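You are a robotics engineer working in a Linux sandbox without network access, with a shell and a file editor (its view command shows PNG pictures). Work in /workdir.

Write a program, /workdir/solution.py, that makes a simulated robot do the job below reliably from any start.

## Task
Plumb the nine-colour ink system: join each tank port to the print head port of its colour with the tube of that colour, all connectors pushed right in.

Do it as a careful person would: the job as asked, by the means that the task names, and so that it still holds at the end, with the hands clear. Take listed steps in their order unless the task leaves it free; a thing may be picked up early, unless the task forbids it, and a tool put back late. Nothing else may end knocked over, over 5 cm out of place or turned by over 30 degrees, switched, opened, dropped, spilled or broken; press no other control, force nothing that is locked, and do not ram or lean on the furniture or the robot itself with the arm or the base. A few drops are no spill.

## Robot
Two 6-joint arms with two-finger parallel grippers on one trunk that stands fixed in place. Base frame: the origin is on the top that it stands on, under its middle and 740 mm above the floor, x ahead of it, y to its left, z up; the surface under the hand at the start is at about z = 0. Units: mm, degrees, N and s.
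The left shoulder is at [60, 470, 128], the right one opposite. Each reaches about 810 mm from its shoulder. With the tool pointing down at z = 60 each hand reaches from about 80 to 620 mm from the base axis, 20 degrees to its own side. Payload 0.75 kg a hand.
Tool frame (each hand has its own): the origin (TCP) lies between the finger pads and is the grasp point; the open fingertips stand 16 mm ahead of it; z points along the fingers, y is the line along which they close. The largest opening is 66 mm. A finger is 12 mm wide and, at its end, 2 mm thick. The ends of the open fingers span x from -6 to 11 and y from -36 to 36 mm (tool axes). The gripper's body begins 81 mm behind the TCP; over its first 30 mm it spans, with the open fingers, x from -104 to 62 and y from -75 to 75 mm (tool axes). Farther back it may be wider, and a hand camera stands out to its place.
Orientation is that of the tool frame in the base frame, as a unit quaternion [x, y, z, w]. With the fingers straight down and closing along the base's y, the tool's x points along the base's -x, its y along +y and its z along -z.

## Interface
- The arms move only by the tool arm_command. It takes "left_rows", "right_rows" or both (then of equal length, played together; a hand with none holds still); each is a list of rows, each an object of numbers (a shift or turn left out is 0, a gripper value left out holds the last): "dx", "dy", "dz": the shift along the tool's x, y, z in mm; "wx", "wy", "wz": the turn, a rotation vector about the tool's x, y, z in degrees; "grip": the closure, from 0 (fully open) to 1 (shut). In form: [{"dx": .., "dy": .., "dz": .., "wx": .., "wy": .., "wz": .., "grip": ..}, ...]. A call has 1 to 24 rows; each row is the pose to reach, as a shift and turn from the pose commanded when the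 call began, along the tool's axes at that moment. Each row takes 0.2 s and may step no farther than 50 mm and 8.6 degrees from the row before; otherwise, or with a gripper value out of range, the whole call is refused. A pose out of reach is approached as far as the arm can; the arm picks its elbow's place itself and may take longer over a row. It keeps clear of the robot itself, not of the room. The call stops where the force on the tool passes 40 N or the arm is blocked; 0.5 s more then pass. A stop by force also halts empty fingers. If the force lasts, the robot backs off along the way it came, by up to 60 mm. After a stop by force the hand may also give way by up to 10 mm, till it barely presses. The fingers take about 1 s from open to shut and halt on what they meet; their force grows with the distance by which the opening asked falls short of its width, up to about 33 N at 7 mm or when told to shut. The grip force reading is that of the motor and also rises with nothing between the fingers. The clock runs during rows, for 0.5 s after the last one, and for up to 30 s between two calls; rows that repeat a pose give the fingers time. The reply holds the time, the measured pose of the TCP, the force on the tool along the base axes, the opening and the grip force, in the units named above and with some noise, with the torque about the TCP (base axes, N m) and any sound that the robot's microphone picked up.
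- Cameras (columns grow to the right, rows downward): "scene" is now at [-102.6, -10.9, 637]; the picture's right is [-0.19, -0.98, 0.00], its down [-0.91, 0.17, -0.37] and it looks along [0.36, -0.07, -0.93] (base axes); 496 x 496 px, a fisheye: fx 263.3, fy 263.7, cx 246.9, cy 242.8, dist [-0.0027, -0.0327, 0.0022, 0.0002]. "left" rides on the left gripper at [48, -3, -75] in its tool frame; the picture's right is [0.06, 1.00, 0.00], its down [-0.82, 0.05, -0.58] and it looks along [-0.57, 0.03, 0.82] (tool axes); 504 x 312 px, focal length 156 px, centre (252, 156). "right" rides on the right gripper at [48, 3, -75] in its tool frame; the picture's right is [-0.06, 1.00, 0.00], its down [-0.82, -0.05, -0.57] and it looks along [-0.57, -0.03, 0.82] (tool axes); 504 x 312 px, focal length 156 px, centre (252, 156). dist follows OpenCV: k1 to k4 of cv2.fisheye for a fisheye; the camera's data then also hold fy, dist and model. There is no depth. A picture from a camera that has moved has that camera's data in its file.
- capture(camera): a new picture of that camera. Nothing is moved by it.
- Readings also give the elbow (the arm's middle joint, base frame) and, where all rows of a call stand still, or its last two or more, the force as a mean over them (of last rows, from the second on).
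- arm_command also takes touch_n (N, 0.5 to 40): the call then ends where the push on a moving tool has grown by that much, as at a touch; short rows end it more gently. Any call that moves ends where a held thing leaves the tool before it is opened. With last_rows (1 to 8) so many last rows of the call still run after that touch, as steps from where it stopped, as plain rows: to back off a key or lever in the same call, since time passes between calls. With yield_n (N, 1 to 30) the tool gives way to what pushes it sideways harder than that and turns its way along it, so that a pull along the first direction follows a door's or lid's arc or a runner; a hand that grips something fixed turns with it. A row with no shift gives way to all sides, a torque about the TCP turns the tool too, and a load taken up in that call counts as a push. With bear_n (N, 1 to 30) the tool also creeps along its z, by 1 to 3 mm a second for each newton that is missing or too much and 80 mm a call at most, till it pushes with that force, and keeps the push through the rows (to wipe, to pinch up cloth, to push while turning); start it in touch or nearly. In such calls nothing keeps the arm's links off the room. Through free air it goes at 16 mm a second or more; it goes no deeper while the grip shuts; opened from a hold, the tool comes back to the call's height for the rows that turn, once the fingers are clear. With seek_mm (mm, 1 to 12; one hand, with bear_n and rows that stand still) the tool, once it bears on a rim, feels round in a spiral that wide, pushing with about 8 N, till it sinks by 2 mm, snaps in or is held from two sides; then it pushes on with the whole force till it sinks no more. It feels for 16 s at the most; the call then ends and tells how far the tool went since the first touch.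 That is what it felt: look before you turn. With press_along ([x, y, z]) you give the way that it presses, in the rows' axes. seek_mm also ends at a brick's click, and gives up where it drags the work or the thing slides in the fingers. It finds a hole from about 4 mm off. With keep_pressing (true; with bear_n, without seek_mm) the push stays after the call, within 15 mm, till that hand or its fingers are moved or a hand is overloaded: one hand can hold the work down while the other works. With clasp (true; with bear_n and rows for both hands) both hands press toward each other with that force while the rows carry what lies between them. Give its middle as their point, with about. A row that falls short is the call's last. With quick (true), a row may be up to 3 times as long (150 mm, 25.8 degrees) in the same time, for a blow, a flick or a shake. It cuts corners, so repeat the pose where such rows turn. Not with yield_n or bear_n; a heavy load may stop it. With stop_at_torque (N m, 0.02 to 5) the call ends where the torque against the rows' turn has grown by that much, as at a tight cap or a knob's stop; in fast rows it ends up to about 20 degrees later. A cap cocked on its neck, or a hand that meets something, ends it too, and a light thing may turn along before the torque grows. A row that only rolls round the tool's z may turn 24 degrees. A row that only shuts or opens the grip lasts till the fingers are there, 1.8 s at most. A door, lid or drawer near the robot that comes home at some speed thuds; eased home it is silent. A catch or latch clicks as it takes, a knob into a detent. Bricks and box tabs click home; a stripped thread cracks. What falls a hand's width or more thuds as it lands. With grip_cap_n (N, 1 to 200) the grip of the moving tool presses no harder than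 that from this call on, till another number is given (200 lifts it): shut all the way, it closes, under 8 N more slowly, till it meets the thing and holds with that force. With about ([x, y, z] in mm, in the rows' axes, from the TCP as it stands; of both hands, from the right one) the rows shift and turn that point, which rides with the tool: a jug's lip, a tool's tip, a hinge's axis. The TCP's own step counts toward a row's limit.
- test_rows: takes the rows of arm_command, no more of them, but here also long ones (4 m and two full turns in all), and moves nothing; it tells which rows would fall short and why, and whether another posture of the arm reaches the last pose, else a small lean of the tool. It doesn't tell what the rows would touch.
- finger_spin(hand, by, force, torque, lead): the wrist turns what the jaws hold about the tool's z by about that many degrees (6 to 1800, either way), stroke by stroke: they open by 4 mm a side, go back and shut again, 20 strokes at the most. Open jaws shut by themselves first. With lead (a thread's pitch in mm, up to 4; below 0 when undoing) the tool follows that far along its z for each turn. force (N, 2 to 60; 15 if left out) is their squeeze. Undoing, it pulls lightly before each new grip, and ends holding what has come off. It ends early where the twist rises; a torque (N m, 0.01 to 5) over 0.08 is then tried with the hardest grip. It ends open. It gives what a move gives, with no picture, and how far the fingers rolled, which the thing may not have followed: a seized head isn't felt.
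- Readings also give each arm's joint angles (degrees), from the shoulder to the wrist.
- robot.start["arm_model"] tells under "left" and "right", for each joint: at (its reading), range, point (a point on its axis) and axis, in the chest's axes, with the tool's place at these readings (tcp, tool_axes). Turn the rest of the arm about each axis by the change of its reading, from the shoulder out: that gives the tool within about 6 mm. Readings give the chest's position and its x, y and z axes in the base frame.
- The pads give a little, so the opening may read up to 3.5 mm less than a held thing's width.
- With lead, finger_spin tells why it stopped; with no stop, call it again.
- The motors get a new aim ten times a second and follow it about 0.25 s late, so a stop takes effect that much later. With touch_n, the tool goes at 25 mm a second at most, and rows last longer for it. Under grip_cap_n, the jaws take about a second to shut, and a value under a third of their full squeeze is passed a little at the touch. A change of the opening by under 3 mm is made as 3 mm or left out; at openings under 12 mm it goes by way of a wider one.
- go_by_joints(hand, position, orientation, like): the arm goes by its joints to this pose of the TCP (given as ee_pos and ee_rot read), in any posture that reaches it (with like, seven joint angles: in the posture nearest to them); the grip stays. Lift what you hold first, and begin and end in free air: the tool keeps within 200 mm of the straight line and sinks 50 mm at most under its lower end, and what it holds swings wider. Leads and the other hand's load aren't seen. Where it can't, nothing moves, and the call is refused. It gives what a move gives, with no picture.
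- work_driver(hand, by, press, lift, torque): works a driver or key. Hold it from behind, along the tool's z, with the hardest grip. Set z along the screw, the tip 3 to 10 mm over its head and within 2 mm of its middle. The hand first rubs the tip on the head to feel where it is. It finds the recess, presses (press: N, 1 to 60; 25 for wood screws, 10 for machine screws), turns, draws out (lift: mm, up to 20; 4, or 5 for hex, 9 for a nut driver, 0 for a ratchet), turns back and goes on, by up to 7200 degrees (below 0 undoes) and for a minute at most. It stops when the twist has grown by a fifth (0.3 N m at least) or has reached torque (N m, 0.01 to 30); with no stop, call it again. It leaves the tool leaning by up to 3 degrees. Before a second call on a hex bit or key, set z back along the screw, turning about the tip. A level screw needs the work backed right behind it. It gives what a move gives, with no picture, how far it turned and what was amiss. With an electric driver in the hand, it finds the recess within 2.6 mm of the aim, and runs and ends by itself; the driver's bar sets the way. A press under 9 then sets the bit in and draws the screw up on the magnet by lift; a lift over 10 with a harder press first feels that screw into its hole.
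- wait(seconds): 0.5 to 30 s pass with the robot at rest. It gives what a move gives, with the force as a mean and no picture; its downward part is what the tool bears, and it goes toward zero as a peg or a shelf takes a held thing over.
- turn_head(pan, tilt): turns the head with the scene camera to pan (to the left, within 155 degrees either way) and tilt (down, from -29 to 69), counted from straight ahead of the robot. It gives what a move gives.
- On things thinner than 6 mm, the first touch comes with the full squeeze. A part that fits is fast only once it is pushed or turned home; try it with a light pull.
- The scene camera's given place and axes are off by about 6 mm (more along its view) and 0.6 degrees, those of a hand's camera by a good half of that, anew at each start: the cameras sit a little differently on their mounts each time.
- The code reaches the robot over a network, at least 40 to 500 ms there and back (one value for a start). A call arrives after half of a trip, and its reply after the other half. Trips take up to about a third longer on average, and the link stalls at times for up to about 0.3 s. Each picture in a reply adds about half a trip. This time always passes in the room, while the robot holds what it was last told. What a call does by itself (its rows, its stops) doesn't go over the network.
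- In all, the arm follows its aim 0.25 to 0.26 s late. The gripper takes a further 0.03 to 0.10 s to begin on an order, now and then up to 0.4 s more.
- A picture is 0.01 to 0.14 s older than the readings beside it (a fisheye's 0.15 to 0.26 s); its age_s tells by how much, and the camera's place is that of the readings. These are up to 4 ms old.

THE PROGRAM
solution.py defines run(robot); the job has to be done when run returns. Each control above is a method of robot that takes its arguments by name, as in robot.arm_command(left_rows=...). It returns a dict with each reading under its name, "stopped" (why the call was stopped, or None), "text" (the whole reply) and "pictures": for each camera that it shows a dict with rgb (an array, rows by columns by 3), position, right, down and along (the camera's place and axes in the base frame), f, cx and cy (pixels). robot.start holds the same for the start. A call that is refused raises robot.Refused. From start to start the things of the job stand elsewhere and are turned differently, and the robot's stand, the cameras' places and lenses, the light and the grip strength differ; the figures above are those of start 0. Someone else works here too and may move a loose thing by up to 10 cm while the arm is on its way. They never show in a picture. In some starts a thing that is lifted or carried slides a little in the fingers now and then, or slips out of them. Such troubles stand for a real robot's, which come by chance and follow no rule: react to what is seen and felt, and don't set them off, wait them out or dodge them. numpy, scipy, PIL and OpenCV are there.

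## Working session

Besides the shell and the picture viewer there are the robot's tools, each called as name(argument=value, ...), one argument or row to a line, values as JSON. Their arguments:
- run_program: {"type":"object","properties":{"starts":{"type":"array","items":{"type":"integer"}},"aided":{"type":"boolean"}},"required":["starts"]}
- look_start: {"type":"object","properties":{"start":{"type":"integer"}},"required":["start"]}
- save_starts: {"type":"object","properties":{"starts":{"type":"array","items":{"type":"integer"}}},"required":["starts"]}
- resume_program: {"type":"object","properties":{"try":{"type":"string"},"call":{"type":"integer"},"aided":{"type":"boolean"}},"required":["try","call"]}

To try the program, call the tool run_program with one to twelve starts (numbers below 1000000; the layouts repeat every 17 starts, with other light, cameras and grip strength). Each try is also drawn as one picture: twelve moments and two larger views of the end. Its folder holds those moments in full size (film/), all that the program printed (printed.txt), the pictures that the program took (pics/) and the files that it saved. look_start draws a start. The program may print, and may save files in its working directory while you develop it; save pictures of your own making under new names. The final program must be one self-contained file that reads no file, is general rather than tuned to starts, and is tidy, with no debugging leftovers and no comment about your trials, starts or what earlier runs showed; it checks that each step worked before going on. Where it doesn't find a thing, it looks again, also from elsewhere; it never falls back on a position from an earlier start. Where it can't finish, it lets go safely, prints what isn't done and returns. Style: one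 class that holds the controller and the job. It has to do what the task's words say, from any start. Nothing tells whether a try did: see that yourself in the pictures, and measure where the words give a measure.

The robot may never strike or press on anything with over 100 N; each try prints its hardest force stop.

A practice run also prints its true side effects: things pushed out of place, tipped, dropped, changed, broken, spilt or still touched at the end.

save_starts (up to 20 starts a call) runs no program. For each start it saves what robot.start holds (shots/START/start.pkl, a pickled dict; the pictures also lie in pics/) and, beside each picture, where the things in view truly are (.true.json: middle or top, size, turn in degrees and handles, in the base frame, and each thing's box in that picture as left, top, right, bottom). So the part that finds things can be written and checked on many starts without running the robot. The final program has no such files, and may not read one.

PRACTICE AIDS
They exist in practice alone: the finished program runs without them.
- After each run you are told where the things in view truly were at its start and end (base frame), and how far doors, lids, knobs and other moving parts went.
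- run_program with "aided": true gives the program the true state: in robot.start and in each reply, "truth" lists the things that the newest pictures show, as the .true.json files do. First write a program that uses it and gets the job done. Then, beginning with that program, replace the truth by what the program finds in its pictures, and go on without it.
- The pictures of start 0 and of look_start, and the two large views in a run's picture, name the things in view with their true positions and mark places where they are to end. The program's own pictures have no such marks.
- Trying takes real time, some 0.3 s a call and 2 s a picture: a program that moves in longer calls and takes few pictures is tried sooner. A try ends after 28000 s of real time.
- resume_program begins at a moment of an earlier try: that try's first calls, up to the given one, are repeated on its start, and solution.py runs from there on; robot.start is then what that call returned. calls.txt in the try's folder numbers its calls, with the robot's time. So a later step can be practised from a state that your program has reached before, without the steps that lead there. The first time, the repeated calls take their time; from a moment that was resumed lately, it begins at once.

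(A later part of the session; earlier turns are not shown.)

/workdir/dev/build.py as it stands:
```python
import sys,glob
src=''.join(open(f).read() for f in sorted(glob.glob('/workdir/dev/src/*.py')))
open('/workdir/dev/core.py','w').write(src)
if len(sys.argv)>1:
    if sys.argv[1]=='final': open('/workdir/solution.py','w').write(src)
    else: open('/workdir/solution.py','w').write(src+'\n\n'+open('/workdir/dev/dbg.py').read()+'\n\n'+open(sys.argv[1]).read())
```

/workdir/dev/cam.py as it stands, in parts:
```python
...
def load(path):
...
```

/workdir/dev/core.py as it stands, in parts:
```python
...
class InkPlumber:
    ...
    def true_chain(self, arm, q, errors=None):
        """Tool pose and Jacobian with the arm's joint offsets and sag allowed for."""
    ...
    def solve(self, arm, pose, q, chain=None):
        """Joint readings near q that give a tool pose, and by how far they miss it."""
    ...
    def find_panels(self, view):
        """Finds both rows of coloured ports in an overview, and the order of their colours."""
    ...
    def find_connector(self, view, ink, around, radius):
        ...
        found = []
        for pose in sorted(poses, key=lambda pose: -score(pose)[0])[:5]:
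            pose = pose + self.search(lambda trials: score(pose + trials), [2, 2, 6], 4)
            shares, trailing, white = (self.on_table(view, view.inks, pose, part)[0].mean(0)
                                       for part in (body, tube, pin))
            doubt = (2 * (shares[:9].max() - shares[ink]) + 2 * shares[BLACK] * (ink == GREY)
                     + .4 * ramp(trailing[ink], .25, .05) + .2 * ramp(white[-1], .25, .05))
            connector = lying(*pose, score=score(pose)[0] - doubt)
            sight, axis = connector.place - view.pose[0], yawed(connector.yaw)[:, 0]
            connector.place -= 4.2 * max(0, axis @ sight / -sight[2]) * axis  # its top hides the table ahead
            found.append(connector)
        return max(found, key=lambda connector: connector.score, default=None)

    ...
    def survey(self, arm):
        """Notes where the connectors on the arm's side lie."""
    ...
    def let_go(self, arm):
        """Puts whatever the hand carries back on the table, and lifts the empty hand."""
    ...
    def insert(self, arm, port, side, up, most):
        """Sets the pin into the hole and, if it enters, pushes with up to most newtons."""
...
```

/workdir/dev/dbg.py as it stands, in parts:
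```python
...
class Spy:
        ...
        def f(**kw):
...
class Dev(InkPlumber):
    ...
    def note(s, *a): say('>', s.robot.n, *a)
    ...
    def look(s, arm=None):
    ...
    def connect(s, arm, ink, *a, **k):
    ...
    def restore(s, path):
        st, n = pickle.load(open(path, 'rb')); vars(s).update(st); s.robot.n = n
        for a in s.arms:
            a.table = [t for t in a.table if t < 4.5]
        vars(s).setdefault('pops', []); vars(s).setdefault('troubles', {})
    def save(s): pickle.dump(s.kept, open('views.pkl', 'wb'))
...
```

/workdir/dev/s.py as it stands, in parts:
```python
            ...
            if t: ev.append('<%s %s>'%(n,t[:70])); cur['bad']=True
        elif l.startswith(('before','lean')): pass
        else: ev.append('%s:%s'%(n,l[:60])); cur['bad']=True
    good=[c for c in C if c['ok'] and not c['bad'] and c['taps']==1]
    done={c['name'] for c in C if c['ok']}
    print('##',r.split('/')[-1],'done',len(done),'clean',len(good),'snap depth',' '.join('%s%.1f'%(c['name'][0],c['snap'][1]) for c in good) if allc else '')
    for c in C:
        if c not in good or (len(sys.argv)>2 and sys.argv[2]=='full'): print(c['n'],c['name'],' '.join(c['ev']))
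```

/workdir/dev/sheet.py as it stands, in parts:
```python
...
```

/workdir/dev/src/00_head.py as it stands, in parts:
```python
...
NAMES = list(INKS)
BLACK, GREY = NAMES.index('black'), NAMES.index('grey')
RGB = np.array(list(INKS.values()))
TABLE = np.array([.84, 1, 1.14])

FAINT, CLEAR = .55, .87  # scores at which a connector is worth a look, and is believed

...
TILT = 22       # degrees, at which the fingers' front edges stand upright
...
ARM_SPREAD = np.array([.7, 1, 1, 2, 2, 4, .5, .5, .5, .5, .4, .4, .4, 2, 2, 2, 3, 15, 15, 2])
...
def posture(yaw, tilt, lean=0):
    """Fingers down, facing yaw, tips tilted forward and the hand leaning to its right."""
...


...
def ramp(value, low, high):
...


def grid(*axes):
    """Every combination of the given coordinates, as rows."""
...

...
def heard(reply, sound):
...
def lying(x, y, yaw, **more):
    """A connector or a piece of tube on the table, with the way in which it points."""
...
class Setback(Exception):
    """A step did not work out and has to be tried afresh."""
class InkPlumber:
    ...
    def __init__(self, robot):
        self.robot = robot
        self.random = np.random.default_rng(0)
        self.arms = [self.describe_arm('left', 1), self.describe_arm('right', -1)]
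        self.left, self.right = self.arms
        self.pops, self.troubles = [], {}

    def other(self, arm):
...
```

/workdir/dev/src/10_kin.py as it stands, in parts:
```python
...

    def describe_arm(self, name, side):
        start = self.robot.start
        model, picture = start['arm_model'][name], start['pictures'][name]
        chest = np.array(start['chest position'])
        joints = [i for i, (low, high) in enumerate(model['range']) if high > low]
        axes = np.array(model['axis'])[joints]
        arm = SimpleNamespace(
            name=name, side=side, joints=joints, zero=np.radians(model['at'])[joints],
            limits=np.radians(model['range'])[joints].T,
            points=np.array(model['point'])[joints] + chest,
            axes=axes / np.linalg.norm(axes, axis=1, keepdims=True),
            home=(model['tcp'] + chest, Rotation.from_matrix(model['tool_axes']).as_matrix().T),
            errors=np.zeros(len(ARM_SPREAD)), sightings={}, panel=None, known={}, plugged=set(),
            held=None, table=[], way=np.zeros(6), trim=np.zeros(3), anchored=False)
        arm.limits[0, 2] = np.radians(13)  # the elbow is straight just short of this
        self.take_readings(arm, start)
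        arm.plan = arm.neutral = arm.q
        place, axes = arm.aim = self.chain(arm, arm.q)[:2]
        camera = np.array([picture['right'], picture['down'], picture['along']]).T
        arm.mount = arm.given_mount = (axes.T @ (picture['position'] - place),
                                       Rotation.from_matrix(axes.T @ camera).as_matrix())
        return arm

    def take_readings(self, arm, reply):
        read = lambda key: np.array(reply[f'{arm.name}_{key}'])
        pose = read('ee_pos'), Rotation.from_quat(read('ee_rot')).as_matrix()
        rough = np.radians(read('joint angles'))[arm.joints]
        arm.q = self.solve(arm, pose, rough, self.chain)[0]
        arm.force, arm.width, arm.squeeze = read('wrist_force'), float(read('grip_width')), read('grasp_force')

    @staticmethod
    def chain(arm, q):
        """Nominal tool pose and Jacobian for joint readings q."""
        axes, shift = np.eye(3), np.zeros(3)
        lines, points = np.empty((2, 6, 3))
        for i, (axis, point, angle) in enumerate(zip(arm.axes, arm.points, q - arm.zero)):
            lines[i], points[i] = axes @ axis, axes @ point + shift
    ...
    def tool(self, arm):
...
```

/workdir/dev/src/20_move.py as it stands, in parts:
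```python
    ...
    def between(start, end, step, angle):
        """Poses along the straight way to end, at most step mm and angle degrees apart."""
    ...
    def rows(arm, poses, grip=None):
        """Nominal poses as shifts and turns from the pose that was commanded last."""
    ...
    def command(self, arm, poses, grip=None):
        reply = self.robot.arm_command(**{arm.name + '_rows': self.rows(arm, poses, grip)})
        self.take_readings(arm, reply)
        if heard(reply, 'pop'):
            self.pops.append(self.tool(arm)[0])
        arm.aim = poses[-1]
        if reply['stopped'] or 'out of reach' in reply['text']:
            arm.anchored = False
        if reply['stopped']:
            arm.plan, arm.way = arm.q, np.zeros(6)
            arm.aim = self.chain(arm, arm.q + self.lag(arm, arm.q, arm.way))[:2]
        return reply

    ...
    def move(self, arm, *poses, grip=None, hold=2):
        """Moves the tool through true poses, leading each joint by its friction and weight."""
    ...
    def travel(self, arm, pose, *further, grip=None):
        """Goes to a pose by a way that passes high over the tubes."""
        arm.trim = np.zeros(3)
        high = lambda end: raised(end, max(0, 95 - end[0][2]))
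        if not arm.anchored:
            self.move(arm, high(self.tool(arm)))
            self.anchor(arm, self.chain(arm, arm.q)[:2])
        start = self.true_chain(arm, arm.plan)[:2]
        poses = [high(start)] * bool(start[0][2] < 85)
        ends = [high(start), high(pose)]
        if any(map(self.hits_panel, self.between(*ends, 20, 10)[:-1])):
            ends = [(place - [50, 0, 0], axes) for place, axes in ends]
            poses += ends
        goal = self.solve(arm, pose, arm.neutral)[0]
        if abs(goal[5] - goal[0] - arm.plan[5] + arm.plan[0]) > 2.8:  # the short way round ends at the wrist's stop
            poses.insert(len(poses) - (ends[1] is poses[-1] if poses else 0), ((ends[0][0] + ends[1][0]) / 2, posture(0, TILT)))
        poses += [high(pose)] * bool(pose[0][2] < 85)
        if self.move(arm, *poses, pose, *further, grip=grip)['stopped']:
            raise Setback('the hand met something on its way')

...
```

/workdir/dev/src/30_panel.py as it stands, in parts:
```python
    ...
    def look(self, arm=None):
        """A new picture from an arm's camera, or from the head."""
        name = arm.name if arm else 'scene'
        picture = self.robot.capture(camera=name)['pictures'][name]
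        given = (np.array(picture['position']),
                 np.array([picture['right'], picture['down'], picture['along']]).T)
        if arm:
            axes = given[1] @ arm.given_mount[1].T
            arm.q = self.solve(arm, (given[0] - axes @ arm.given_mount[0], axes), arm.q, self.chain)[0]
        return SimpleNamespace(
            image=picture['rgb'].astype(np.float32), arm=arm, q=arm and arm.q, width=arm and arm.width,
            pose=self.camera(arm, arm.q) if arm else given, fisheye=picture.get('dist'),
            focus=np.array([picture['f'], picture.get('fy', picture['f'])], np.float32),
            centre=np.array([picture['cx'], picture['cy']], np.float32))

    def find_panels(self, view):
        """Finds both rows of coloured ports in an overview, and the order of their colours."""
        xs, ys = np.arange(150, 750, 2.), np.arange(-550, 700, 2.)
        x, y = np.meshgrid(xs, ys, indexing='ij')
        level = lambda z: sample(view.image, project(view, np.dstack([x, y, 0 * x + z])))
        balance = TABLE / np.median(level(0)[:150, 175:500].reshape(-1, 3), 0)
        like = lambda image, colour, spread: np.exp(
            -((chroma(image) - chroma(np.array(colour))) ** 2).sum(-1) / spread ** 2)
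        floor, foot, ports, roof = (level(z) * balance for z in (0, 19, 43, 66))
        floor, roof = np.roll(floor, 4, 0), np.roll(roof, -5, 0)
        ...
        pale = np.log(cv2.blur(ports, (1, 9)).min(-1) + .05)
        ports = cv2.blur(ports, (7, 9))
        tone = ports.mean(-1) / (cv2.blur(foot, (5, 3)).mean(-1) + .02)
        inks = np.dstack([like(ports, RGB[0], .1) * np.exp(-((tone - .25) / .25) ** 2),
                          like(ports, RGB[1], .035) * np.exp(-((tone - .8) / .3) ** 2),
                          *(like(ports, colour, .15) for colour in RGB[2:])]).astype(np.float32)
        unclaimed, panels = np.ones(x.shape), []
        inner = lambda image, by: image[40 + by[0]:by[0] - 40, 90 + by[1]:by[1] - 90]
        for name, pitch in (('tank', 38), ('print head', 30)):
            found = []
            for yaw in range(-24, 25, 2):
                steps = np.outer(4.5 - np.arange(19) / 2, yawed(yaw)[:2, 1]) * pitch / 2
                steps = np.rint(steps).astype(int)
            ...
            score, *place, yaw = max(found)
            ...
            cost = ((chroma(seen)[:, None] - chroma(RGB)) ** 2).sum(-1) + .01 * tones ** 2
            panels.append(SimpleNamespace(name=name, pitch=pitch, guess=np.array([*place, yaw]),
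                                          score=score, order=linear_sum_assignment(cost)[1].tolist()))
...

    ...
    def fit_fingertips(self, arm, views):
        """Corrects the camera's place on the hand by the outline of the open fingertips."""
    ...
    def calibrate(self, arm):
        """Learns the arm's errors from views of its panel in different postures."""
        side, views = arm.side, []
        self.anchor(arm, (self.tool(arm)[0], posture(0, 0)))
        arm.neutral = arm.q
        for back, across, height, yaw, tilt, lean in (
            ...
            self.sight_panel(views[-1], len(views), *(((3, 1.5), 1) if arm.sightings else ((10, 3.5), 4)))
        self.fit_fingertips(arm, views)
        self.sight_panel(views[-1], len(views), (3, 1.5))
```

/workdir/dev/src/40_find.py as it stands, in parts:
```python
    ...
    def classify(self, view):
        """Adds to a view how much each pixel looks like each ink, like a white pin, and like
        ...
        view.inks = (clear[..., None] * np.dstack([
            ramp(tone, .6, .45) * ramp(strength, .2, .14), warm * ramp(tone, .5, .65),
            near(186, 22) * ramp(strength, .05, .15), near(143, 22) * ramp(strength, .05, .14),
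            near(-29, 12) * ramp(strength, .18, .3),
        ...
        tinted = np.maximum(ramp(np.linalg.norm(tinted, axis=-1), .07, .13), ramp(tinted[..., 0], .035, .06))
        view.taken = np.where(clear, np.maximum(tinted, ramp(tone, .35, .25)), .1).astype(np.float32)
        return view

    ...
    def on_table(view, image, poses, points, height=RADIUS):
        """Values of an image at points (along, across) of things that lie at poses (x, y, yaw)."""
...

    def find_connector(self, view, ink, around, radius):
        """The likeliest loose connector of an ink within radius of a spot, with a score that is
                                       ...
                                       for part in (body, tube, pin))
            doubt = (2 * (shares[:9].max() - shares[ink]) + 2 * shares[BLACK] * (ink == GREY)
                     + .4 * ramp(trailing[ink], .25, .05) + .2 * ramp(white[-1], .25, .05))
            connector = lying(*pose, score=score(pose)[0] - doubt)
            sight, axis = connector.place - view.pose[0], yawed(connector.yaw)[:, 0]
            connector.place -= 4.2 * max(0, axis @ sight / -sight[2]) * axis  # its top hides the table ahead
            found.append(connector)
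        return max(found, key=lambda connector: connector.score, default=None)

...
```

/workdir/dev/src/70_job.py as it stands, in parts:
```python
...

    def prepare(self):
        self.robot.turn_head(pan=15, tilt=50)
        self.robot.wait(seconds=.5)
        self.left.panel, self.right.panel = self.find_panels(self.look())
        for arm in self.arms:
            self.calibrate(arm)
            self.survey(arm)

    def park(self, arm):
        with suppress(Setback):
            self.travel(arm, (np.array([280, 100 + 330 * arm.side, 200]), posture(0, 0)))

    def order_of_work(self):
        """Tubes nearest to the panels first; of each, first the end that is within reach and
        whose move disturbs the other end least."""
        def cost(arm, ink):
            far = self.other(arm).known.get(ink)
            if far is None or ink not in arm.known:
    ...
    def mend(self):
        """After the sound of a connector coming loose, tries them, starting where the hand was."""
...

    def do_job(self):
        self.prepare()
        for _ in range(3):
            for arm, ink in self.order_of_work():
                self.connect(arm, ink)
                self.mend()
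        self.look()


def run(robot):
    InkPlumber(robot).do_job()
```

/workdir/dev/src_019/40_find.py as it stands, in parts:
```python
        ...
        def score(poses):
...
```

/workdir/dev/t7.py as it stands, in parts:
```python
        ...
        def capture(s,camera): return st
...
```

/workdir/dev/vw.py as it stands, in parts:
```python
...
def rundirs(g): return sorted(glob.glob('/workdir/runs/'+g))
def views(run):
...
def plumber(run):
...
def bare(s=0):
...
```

```bash
cd /workdir/dev; python3 - <<'E'
import re
p='src/40_find.py'; s=open(p).read()
s=s.replace("""            ramp(tone, .6, .45) * ramp(strength, .2, .14), warm * ramp(tone, .5, .65),
""","""            np.maximum(ramp(tone, .55, .4) * ramp(strength, .2, .14), warm * ramp(tone, 1.05, .8)),
            warm * ramp(tone, .3, .5),
""")
s=s.replace("""        view.taken = np.where(""","""        view.light = light
        view.taken = np.where(""")
s=s.replace("""            doubt = (2 * (shares[:9].max() - shares[ink]) + 2 * shares[BLACK] * (ink == GREY)
                     + .4 * ramp(trailing[ink], .25, .05) + .2 * ramp(white[-1], .25, .05))
            connector = lying(*pose, score=score(pose)[0] - doubt)
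""","""            rivals = shares[2:9] if ink in (BLACK, GREY) else shares[:9]
            doubt = (2 * max(0, rivals.max() - shares[ink]) + .4 * ramp(trailing[ink], .25, .05)
                     + .2 * ramp(white[-1], .25, .05))
            shade = 0
            if ink in (BLACK, GREY):
                shade = self.shade(view, pose)
                doubt += ramp(shade, .45, .8) if ink == BLACK else ramp(shade, .68, .35)
            connector = lying(*pose, score=score(pose)[0] - doubt, shade=shade, raw=score(pose)[0])
""")
s=s.replace("""    def find_connector(self""","""    def shade(self, view, pose):
        \"\"\"How light the duller facets of a colourless connector are against the table beside it.\"\"\"
        at = lambda image, points: self.on_table(view, image, pose, points)[0]
        body = grid(np.linspace(-15, 4, 8), np.linspace(-5, 5, 7))
        coloured = at(view.inks, body)[:, 2:9].max(1)
        facets = at(view.light, body)[coloured <= max(.3, np.median(coloured))]
        return np.percentile(facets, 25) / np.median(at(view.light, grid(np.linspace(-16, 16, 8), [-15, -12, 12, 15])))

    def find_connector(self""")
s=s.replace("""        return max(found, key=lambda connector: connector.score, default=None)""","""        self.cands = found
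        return max(found, key=lambda connector: connector.score, default=None)""")
open(p,'w').write(s)
E
python3 build.py; cat > t18.py <<'E'
from vw import *
for run in rundirs(sys.argv[1]):
    d=plumber(run); K=pickle.load(open(run+'/views.pkl','rb'))
    for k,v in enumerate(K):
        if not(v['stage'] and v.get('found')) or v['ink']>1: continue
        ink=v['ink']; name=v['arm'].name; old=v['found'][0][1]
        v=SimpleNamespace(**v); v.image=cv2.imdecode(v.image,1).astype(np.float32)
        arm=d.left if name=='left' else d.right; v.arm=arm
        for a in d.arms: a.plugged={ink}
        d.classify(v); c=d.find_connector(v,ink,*v.found[0][2:])
        C=sorted(d.cands,key=lambda c:-c.raw); keep=[]
        for x in C:
            if x.raw>.7 and all(np.linalg.norm(x.place-y.place)>15 for y in keep): keep.append(x)
        print(run[-1],v.n,v.by[:4],NAMES[ink],' | '.join('%s%.2f(%.2f) s%.2f'%('*' if old and np.linalg.norm(x.place-old.place)<8 else '',x.score,x.raw,x.shade) for x in keep))
E
python3 t18.py '020*'
```

```text
0 154 look grey *1.48(1.48) s1.14 | 0.79(0.79) s0.86 | 0.50(0.70) s0.98
0 156 hove grey *1.47(1.47) s0.92
0 180 look grey *1.44(1.44) s0.94 | -0.04(0.96) s0.25 | -0.02(0.75) s0.51
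0 182 hove grey *1.46(1.46) s0.75
0 257 look black *1.21(1.38) s0.51 | 0.63(0.83) s0.18
0 259 hove black 1.47(1.47) s0.31
0 263 look black *1.31(1.34) s0.46 | 0.68(0.88) s0.17
0 265 hove black *1.44(1.44) s0.33
0 289 look black 1.36(1.36) s0.17 | *0.58(0.78) s0.04
0 292 hove black 0.50(0.78) s0.48 | *0.57(0.77) s0.42
0 302 look black 0.75(0.75) s0.30 | 0.51(0.71) s0.29
0 305 hove black 0.37(0.80) s0.53
0 317 look black 0.52(0.72) s0.33
0 320 hove black 0.49(0.76) s0.47
0 560 look black *0.51(0.71) s0.40
0 563 hove black 0.55(0.75) s0.34 | -0.02(0.71) s0.70
0 569 look black 0.68(0.75) s0.28
0 572 hove black 
1 155 look grey *1.14(1.14) s0.84 | -0.25(0.82) s0.46
1 157 hove grey *1.35(1.35) s0.95
1 181 look grey *1.34(1.34) s0.90 | -0.39(0.74) s0.51
1 183 hove grey *1.48(1.48) s0.98
1 349 look black *1.20(1.20) s0.20
1 351 hove black *1.32(1.32) s0.11
1 374 look black *0.74(0.97) s0.35 | 0.52(0.73) s0.45 | 0.51(0.71) s0.33 | 0.51(0.71) s0.41
1 376 hove black *1.40(1.40) s0.12
2 154 look grey *1.07(1.07) s0.87
2 156 hove grey *1.45(1.45) s0.85 | 0.75(0.75) s0.74
2 178 look grey *1.37(1.37) s0.81 | -0.00(0.79) s0.62 | -0.46(0.76) s0.41
2 180 hove grey *1.47(1.47) s0.70
2 207 look grey *0.20(0.94) s0.44
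2 209 hove grey *0.12(0.80) s0.59
2 421 look black *1.26(1.26) s0.22 | 0.51(0.71) s0.36
2 423 hove black *1.40(1.40) s0.13
2 434 look black *0.90(1.15) s0.32
2 436 hove black *1.48(1.48) s0.09
2 447 look black *1.18(1.18) s0.25 | 0.51(0.71) s0.36
2 449 hove black *1.46(1.46) s0.09
2 461 look black 
2 463 look black *0.20(0.80) s0.31
2 465 look black 
2 467 look black 
2 469 look black 
2 471 look black 
2 473 look black -0.42(0.70) s0.77
2 475 look black 
2 477 look black 
2 479 look black 
3 148 look grey *1.24(1.24) s1.01
3 150 hove grey *0.95(0.95) s0.87
3 173 look grey *1.44(1.44) s0.91 | 0.18(0.76) s0.58
3 175 hove grey *1.49(1.49) s0.73
3 299 look black *1.38(1.38) s0.43 | 0.66(0.86) s0.18
3 301 hove black *1.40(1.40) s0.20
3 323 look black *1.36(1.36) s0.20 | 0.52(0.72) s0.09
3 325 hove black *1.51(1.51) s0.17
4 164 look grey *1.38(1.38) s0.83 | 0.50(0.70) s1.00
4 166 hove grey *1.48(1.48) s0.90
4 191 look grey *1.30(1.30) s0.92
4 193 hove grey *1.52(1.52) s1.19
4 496 look black *1.28(1.28) s0.27
4 498 hove black *1.37(1.37) s0.19
4 522 look black *0.99(0.99) s0.39 | 0.54(0.74) s0.26 | 0.54(0.74) s0.39 | 0.53(0.73) s0.35
4 524 hove black *1.39(1.39) s0.11
7 204 look grey *1.32(1.32) s0.92 | 0.51(0.71) s0.99 | 0.50(0.70) s0.96
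7 206 hove grey *1.43(1.43) s0.69
7 229 look grey *1.16(1.16) s1.01 | 0.74(0.74) s0.91 | -0.11(0.73) s0.48
7 231 hove grey *0.96(1.14) s0.62 | 0.70(0.70) s0.72
7 408 look black *1.25(1.25) s0.37
7 410 hove black *1.44(1.44) s0.19
7 434 look black *1.26(1.26) s0.27 | 0.57(0.77) s0.31 | 0.51(0.74) s0.46 | 0.52(0.72) s0.23
7 436 hove black *1.39(1.39) s0.30
```

```bash
cd /workdir/dev; python3 - <<'E'
p='src/40_find.py'; s=open(p).read()
a=s.index("            rivals = shares[2:9]"); b=s.index("            sight, axis = connector.place")
s=s[:a]+"""            pinless, tubeless = ramp(np.array([white[-1], trailing[ink]]), .25, .05)
            doubt = 2 * max(0, shares[2:9].max() - shares[ink]) + .2 * pinless + .4 * tubeless
            if ink in SHADES:
                doubt += ramp(self.shade(view, pose), *SHADES[ink]) + .15 * pinless
            connector = lying(*pose, score=score(pose)[0] - doubt)
"""+s[b:]
s=s.replace("        self.cands = found\n","")
open(p,'w').write(s)
p='src/00_head.py'; s=open(p).read()
s=s.replace("""BLACK, GREY = NAMES.index('black'), NAMES.index('grey')
""","")
s=s.replace("""FAINT, CLEAR = .55, .87 ""","""# For black and grey: the lightness against the table at which doubt begins, and is complete.
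SHADES = {NAMES.index('black'): (.45, .8), NAMES.index('grey'): (.68, .35)}
FAINT, CLEAR = .55, .82 """)
open(p,'w').write(s)
p='src/20_move.py'; s=open(p).read()
a=s.index("        start = self.true_chain(arm, arm.plan)[:2]\n        poses = [high(start)]"); b=s.index("            raise Setback('the hand met something")
s=s[:a]+"""        route = [high(self.true_chain(arm, arm.plan)[:2]), high(pose)]
        if any(map(self.hits_panel, self.between(*route, 20, 10)[:-1])):
            route[1:1] = [(place - [50, 0, 0], axes) for place, axes in route]
        change = self.solve(arm, pose, arm.neutral)[0] - arm.plan
        if abs(change[5] - change[0]) > 2.8:  # the short way round would end at the wrist's stop
            half = len(route) // 2
            route.insert(half, ((route[half - 1][0] + route[half][0]) / 2, posture(0, TILT)))
        if self.move(arm, *route, pose, *further, grip=grip)['stopped']:
"""+s[b:]
open(p,'w').write(s)
E
grep -n "BLACK\|GREY" src/*; python3 build.py; cat > t19.py <<'E'
from vw import *
import core
old=core.linear_sum_assignment
def lsa(c):
    r=old(c); best=c[r].sum(); m=[]
    for i,j in zip(*r):
        k=c.copy(); k[i,j]=9; q=old(k); m.append((k[q].sum()-best,NAMES[j]))
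    print('   best %.3f margin %.3f %s'%(best,*min(m)),end=''); return r
core.linear_sum_assignment=lsa
for run in rundirs('020*')+rundirs('019*')+rundirs('006*'):
    try: v=[v for v in views(run) if v.arm is None][0]
    except Exception as e: print(run,e); continue
    P=bare().find_panels(v); print(run[-10:],[(round(float(p.score),1),p.guess,p.order) for p in P])
E
python3 t19.py; python3 t14.py
```

```text
   best 0.057 margin 0.024 grey   best 0.065 margin 0.025 grey020_start0 [(22.3, array([510., 304.,   0.]), [0, 1, 2, 3, 4, 5, 6, 7, 8]), (19.4, array([506., -84.,   0.]), [1, 0, 3, 2, 6, 4, 8, 5, 7])]
   best 0.138 margin 0.020 black   best 0.124 margin 0.023 black020_start1 [(17.9, array([510., 304.,   0.]), [0, 1, 2, 3, 4, 5, 6, 7, 8]), (16.8, array([504., -80.,   0.]), [1, 0, 3, 2, 6, 4, 8, 5, 7])]
   best 0.135 margin 0.020 black   best 0.112 margin 0.022 black020_start2 [(19.0, array([516., 316.,   0.]), [0, 1, 2, 3, 4, 5, 6, 7, 8]), (17.2, array([514., -74.,   0.]), [1, 0, 3, 2, 6, 4, 8, 5, 7])]
   best 0.056 margin 0.029 grey   best 0.085 margin 0.026 grey020_start3 [(20.9, array([502., 296.,   0.]), [0, 1, 2, 3, 4, 5, 6, 7, 8]), (18.6, array([502., -82.,   0.]), [1, 0, 3, 2, 6, 4, 8, 5, 7])]
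   best 0.097 margin 0.024 black   best 0.068 margin 0.028 grey020_start4 [(20.0, array([508., 298.,   0.]), [0, 1, 2, 3, 4, 5, 6, 7, 8]), (19.3, array([504., -78.,   0.]), [1, 0, 3, 2, 6, 4, 8, 5, 7])]
   best 0.045 margin 0.024 black   best 0.058 margin 0.027 grey020_start7 [(21.7, array([488., 350.,   0.]), [0, 1, 2, 3, 4, 5, 6, 7, 8]), (20.2, array([488., -22.,   0.]), [1, 0, 3, 2, 6, 4, 8, 5, 7])]
   best 0.057 margin 0.024 grey   best 0.065 margin 0.025 grey019_start0 [(22.3, array([510., 304.,   0.]), [0, 1, 2, 3, 4, 5, 6, 7, 8]), (19.4, array([506., -84.,   0.]), [1, 0, 3, 2, 6, 4, 8, 5, 7])]
   best 0.153 margin 0.021 black   best 0.128 margin 0.024 black019_start1 [(17.9, array([510., 304.,   0.]), [0, 1, 2, 3, 4, 5, 6, 7, 8]), (16.6, array([504., -80.,   0.]), [1, 0, 3, 2, 6, 4, 8, 5, 7])]
   best 0.060 margin 0.029 grey   best 0.077 margin 0.025 grey019_start3 [(20.8, array([502., 298.,   0.]), [0, 1, 2, 3, 4, 5, 6, 7, 8]), (18.8, array([502., -82.,   0.]), [1, 0, 3, 2, 6, 4, 8, 5, 7])]
/workdir/runs/006_start0 [Errno 2] No such file or directory: '/workdir/runs/006_start0/views.pkl'
/workdir/runs/006_start10 [Errno 2] No such file or directory: '/workdir/runs/006_start10/views.pkl'
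/workdir/runs/006_start12 [Errno 2] No such file or directory: '/workdir/runs/006_start12/views.pkl'
/workdir/runs/006_start14 [Errno 2] No such file or directory: '/workdir/runs/006_start14/views.pkl'
/workdir/runs/006_start2 [Errno 2] No such file or directory: '/workdir/runs/006_start2/views.pkl'
/workdir/runs/006_start4 [Errno 2] No such file or directory: '/workdir/runs/006_start4/views.pkl'
/workdir/runs/006_start7 [Errno 2] No such file or directory: '/workdir/runs/006_start7/views.pkl'
/workdir/runs/006_start8 [Errno 2] No such file or directory: '/workdir/runs/006_start8/views.pkl'
0 292 hove black 0.42 0.73 | 0 302 look black 0.74 0.72 | 0 305 hove black 0.27 0.49 | 0 317 look black 0.37 0.69 | 0 320 hove black 0.35 0.61 | 0 466 look blue 0.50 0.70 | 0 468 hove blue 0.55 0.75 | 0 478 look blue 0.61 0.81 | 0 480 hove blue 0.65 0.85 | 0 560 look black 0.67 0.72 | 0 563 hove black 0.39 0.64 | 0 569 look black 0.62 0.71 | 0 572 hove black 0.51 0.63 | 1 257 look pink -0.52 0.08 | 1 259 look pink 0.62 0.83 | 1 263 look pink 0.60 0.80 | 1 265 hove pink 0.93 0.93 | 1 374 look black 0.74 1.05 | 1 533 hove pink 0.86 1.06 | 1 543 look pink 0.69 0.88 | 2 207 look grey 0.20 0.87 | 2 209 hove grey 0.25 0.80 | 2 282 look pink 0.52 0.71 | 2 284 hove pink 0.57 0.77 | 2 294 look pink 0.82 0.82 | 2 296 hove pink 0.55 0.75 | 2 305 look pink 0.80 0.81 | 2 307 hove pink 0.58 0.74 | 2 434 look black 0.90 1.20 | 2 461 look black 0.10 0.59 | 2 463 look black 0.05 0.60 | 2 465 look black -0.05 0.54 | 2 467 look black -1.12 None | 2 469 look black 0.23 0.59 | 2 471 look black 0.11 0.56 | 2 473 look black -0.57 0.08 | 2 475 look black -1.14 0.19 | 2 477 look black -0.11 0.46 | 2 479 look black 0.26 0.59 | 3 150 hove grey 0.95 0.95 | 4 273 look green 0.39 0.59 | 4 419 look orange -0.58 0.15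 | 4 421 look orange -0.42 0.18 | 4 423 look orange -0.86 0.10 | 4 425 look orange -0.10 0.38 | 4 427 look orange 0.54 0.74 | 4 429 hove orange 0.55 0.73 | 4 439 look orange 0.89 0.90 | 4 522 look black 0.99 0.70 | 4 661 look green 0.98 1.04 | 4 690 look orange 0.78 0.78 | 4 692 hove orange 0.84 0.84 | 4 721 look orange 0.55 0.82 | 4 723 hove orange 0.97 0.97 | 4 863 hove orange 0.92 1.12 | 7 231 hove grey 1.00 1.11 | 
```

```bash
cd /workdir/dev; python3 - <<'E'
p='src/70_job.py'; s=open(p).read()
a=s.index("    def prepare(self):"); b=s.index("    def park(self")
s=s[:a]+'''    def prepare(self):
        """Finds the panels, calibrates each arm at its own, and notes where the connectors lie."""
        for pan, tilt in ((15, 50), (5, 56), (24, 44)):
            self.robot.turn_head(pan=pan, tilt=tilt)
            self.robot.wait(seconds=.5)
            self.left.panel, self.right.panel = self.find_panels(self.look())
            with suppress(Setback):
                if min(arm.panel.score for arm in self.arms) > 12:
                    for arm in self.arms:
                        self.calibrate(arm)
                        self.survey(arm)
                    return
            for arm in self.arms:
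                self.park(arm)
        raise Setback('the panels are not to be seen')

'''+s[b:]
a=s.index("    def do_job(self):"); b=s.index("def run(robot)")
s=s[:a]+'''    def do_job(self):
        try:
            self.prepare()
            for _ in range(3):
                for arm, ink in self.order_of_work():
                    self.connect(arm, ink)
                    self.mend()
        except Exception as trouble:
            print('Cannot go on:', trouble)
            self.note('CRASH', __import__('traceback').format_exc())
            for arm in self.arms:
                self.let_go(arm)
        missing = [(arm, ink) for arm in self.arms for ink in range(9) if ink not in arm.plugged]
        for arm, ink in missing:
            print(f'Not done: the {NAMES[ink]} tube is not in its {arm.serves} port;',
                  self.troubles.get((arm.name, ink), 'it was not reached'))
        if not missing:
            print('All nine tubes are plugged in at both ends.')


'''+s[b:]
open(p,'w').write(s)
p='src/00_head.py'; s=open(p).read()
s=s.replace("self.describe_arm('left', 1), self.describe_arm('right', -1)]","self.describe_arm('left', 1, 'tank'), self.describe_arm('right', -1, 'print head')]")
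s=s.replace("""        self.arms = [self.desc""","""        self.pops, self.troubles = [], {}
        self.arms = [self.desc""").replace("""self.arms
        self.pops, self.troubles = [], {}
""","""self.arms
""")
open(p,'w').write(s)
p='src/10_kin.py'; s=open(p).read()
s=s.replace("def describe_arm(self, name, side):","def describe_arm(self, name, side, serves):").replace("name=name, side=side, joints","name=name, side=side, serves=serves, joints")
s=s.replace("""read('grasp_force')
""","""read('grasp_force')
        self.listen(arm, reply)

    def listen(self, arm, reply):
        \"\"\"Notes where the hand was if a connector is heard to come loose.\"\"\"
        if heard(reply, 'pop'):
            self.pops.append(self.tool(arm)[0])
""")
open(p,'w').write(s)
p='src/20_move.py'; s=open(p).read()
s=s.replace("""        reply = self.robot.arm_command(**{arm.name + '_rows': self.rows(arm, poses, grip)})
        self.take_readings(arm, reply)
        if heard(reply, 'pop'):
            self.pops.append(self.tool(arm)[0])
""","""        try:
            reply = self.robot.arm_command(**{arm.name + '_rows': self.rows(arm, poses, grip)})
        except self.robot.Refused as refusal:
            arm.plan, arm.anchored = arm.q, False
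            raise Setback('a move was refused') from refusal
        self.take_readings(arm, reply)
""")
open(p,'w').write(s)
p='src/30_panel.py'; s=open(p).read()
s=s.replace("""        picture = self.robot.capture(camera=name)['pictures'][name]
""","""        reply = self.robot.capture(camera=name)
        self.listen(arm or self.left, reply)
        picture = reply['pictures'][name]
""")
s=s.replace("""        for name, pitch in (('tank', 38), ('print head', 30)):""","""        for pitch in (38, 30):""").replace("SimpleNamespace(name=name, pitch=pitch,","SimpleNamespace(pitch=pitch,")
s=s.replace('''"""Finds both rows of coloured ports in an overview, and the order of their colours."""''','''"""Finds the tanks' and the print head's row of ports, and the order of their colours."""''')
s=s.replace("""        side, views = arm.side, []
""","""        side, views = arm.side, []
        arm.errors, arm.sightings, arm.mount = np.zeros(len(ARM_SPREAD)), {}, arm.given_mount
""")
s=s.replace("""        self.fit_fingertips(arm, views)
""","""        if len(arm.sightings) < 4:
            raise Setback('the panel is not where it seemed')
        self.fit_fingertips(arm, views)
""")
open(p,'w').write(s)
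p='dbg.py'; s=open(p).read()
s=s.replace("            a.table = [t for t in a.table if t < 4.5]\n","            vars(a).setdefault('serves', a.name)\n")
open(p,'w').write(s)
p='s.py'; s=open(p).read()
s=s.replace("""        elif l.startswith(('before','lean')): pass
""","""        elif l.startswith(('before','lean')): pass
        elif l.startswith('steps'):
            v=[float(x) for x in re.findall(r'-?[\\d.]+',l)]
            if v[1] or v[0]>1: ev.append('st(%.1f %d)'%(v[0],v[1]))
        elif l.startswith('down'): cur['downs']=cur.get('downs',0)+1; ev.append('d%s:%s'%(w[1],w[2])) if float(w[2])>4.5 or w[1]!='0' else 0
        elif l.startswith('feel '): pass
        elif l.startswith('felt'): ev.append('felt'+w[1]); cur['bad']=True
""")
s=s.replace("ev.append('%s:%s'%(n,l[:60]))","ev.append('%s:%s'%(n,l[:80]))")
open(p,'w').write(s)
E
grep -n "pop" ../runs/020*/notes.txt | head -5; python3 build.py full.py && python3 -c "
import sys; sys.path.insert(0,'/workdir'); import solution"
```

```text
../runs/020_start1/notes.txt:1133:#535 arm_command {'left_rows': 3} t 753.6 real 4.5 heard: pop
../runs/020_start1/notes.txt:1134:> 535 TEXT heard: pop
```

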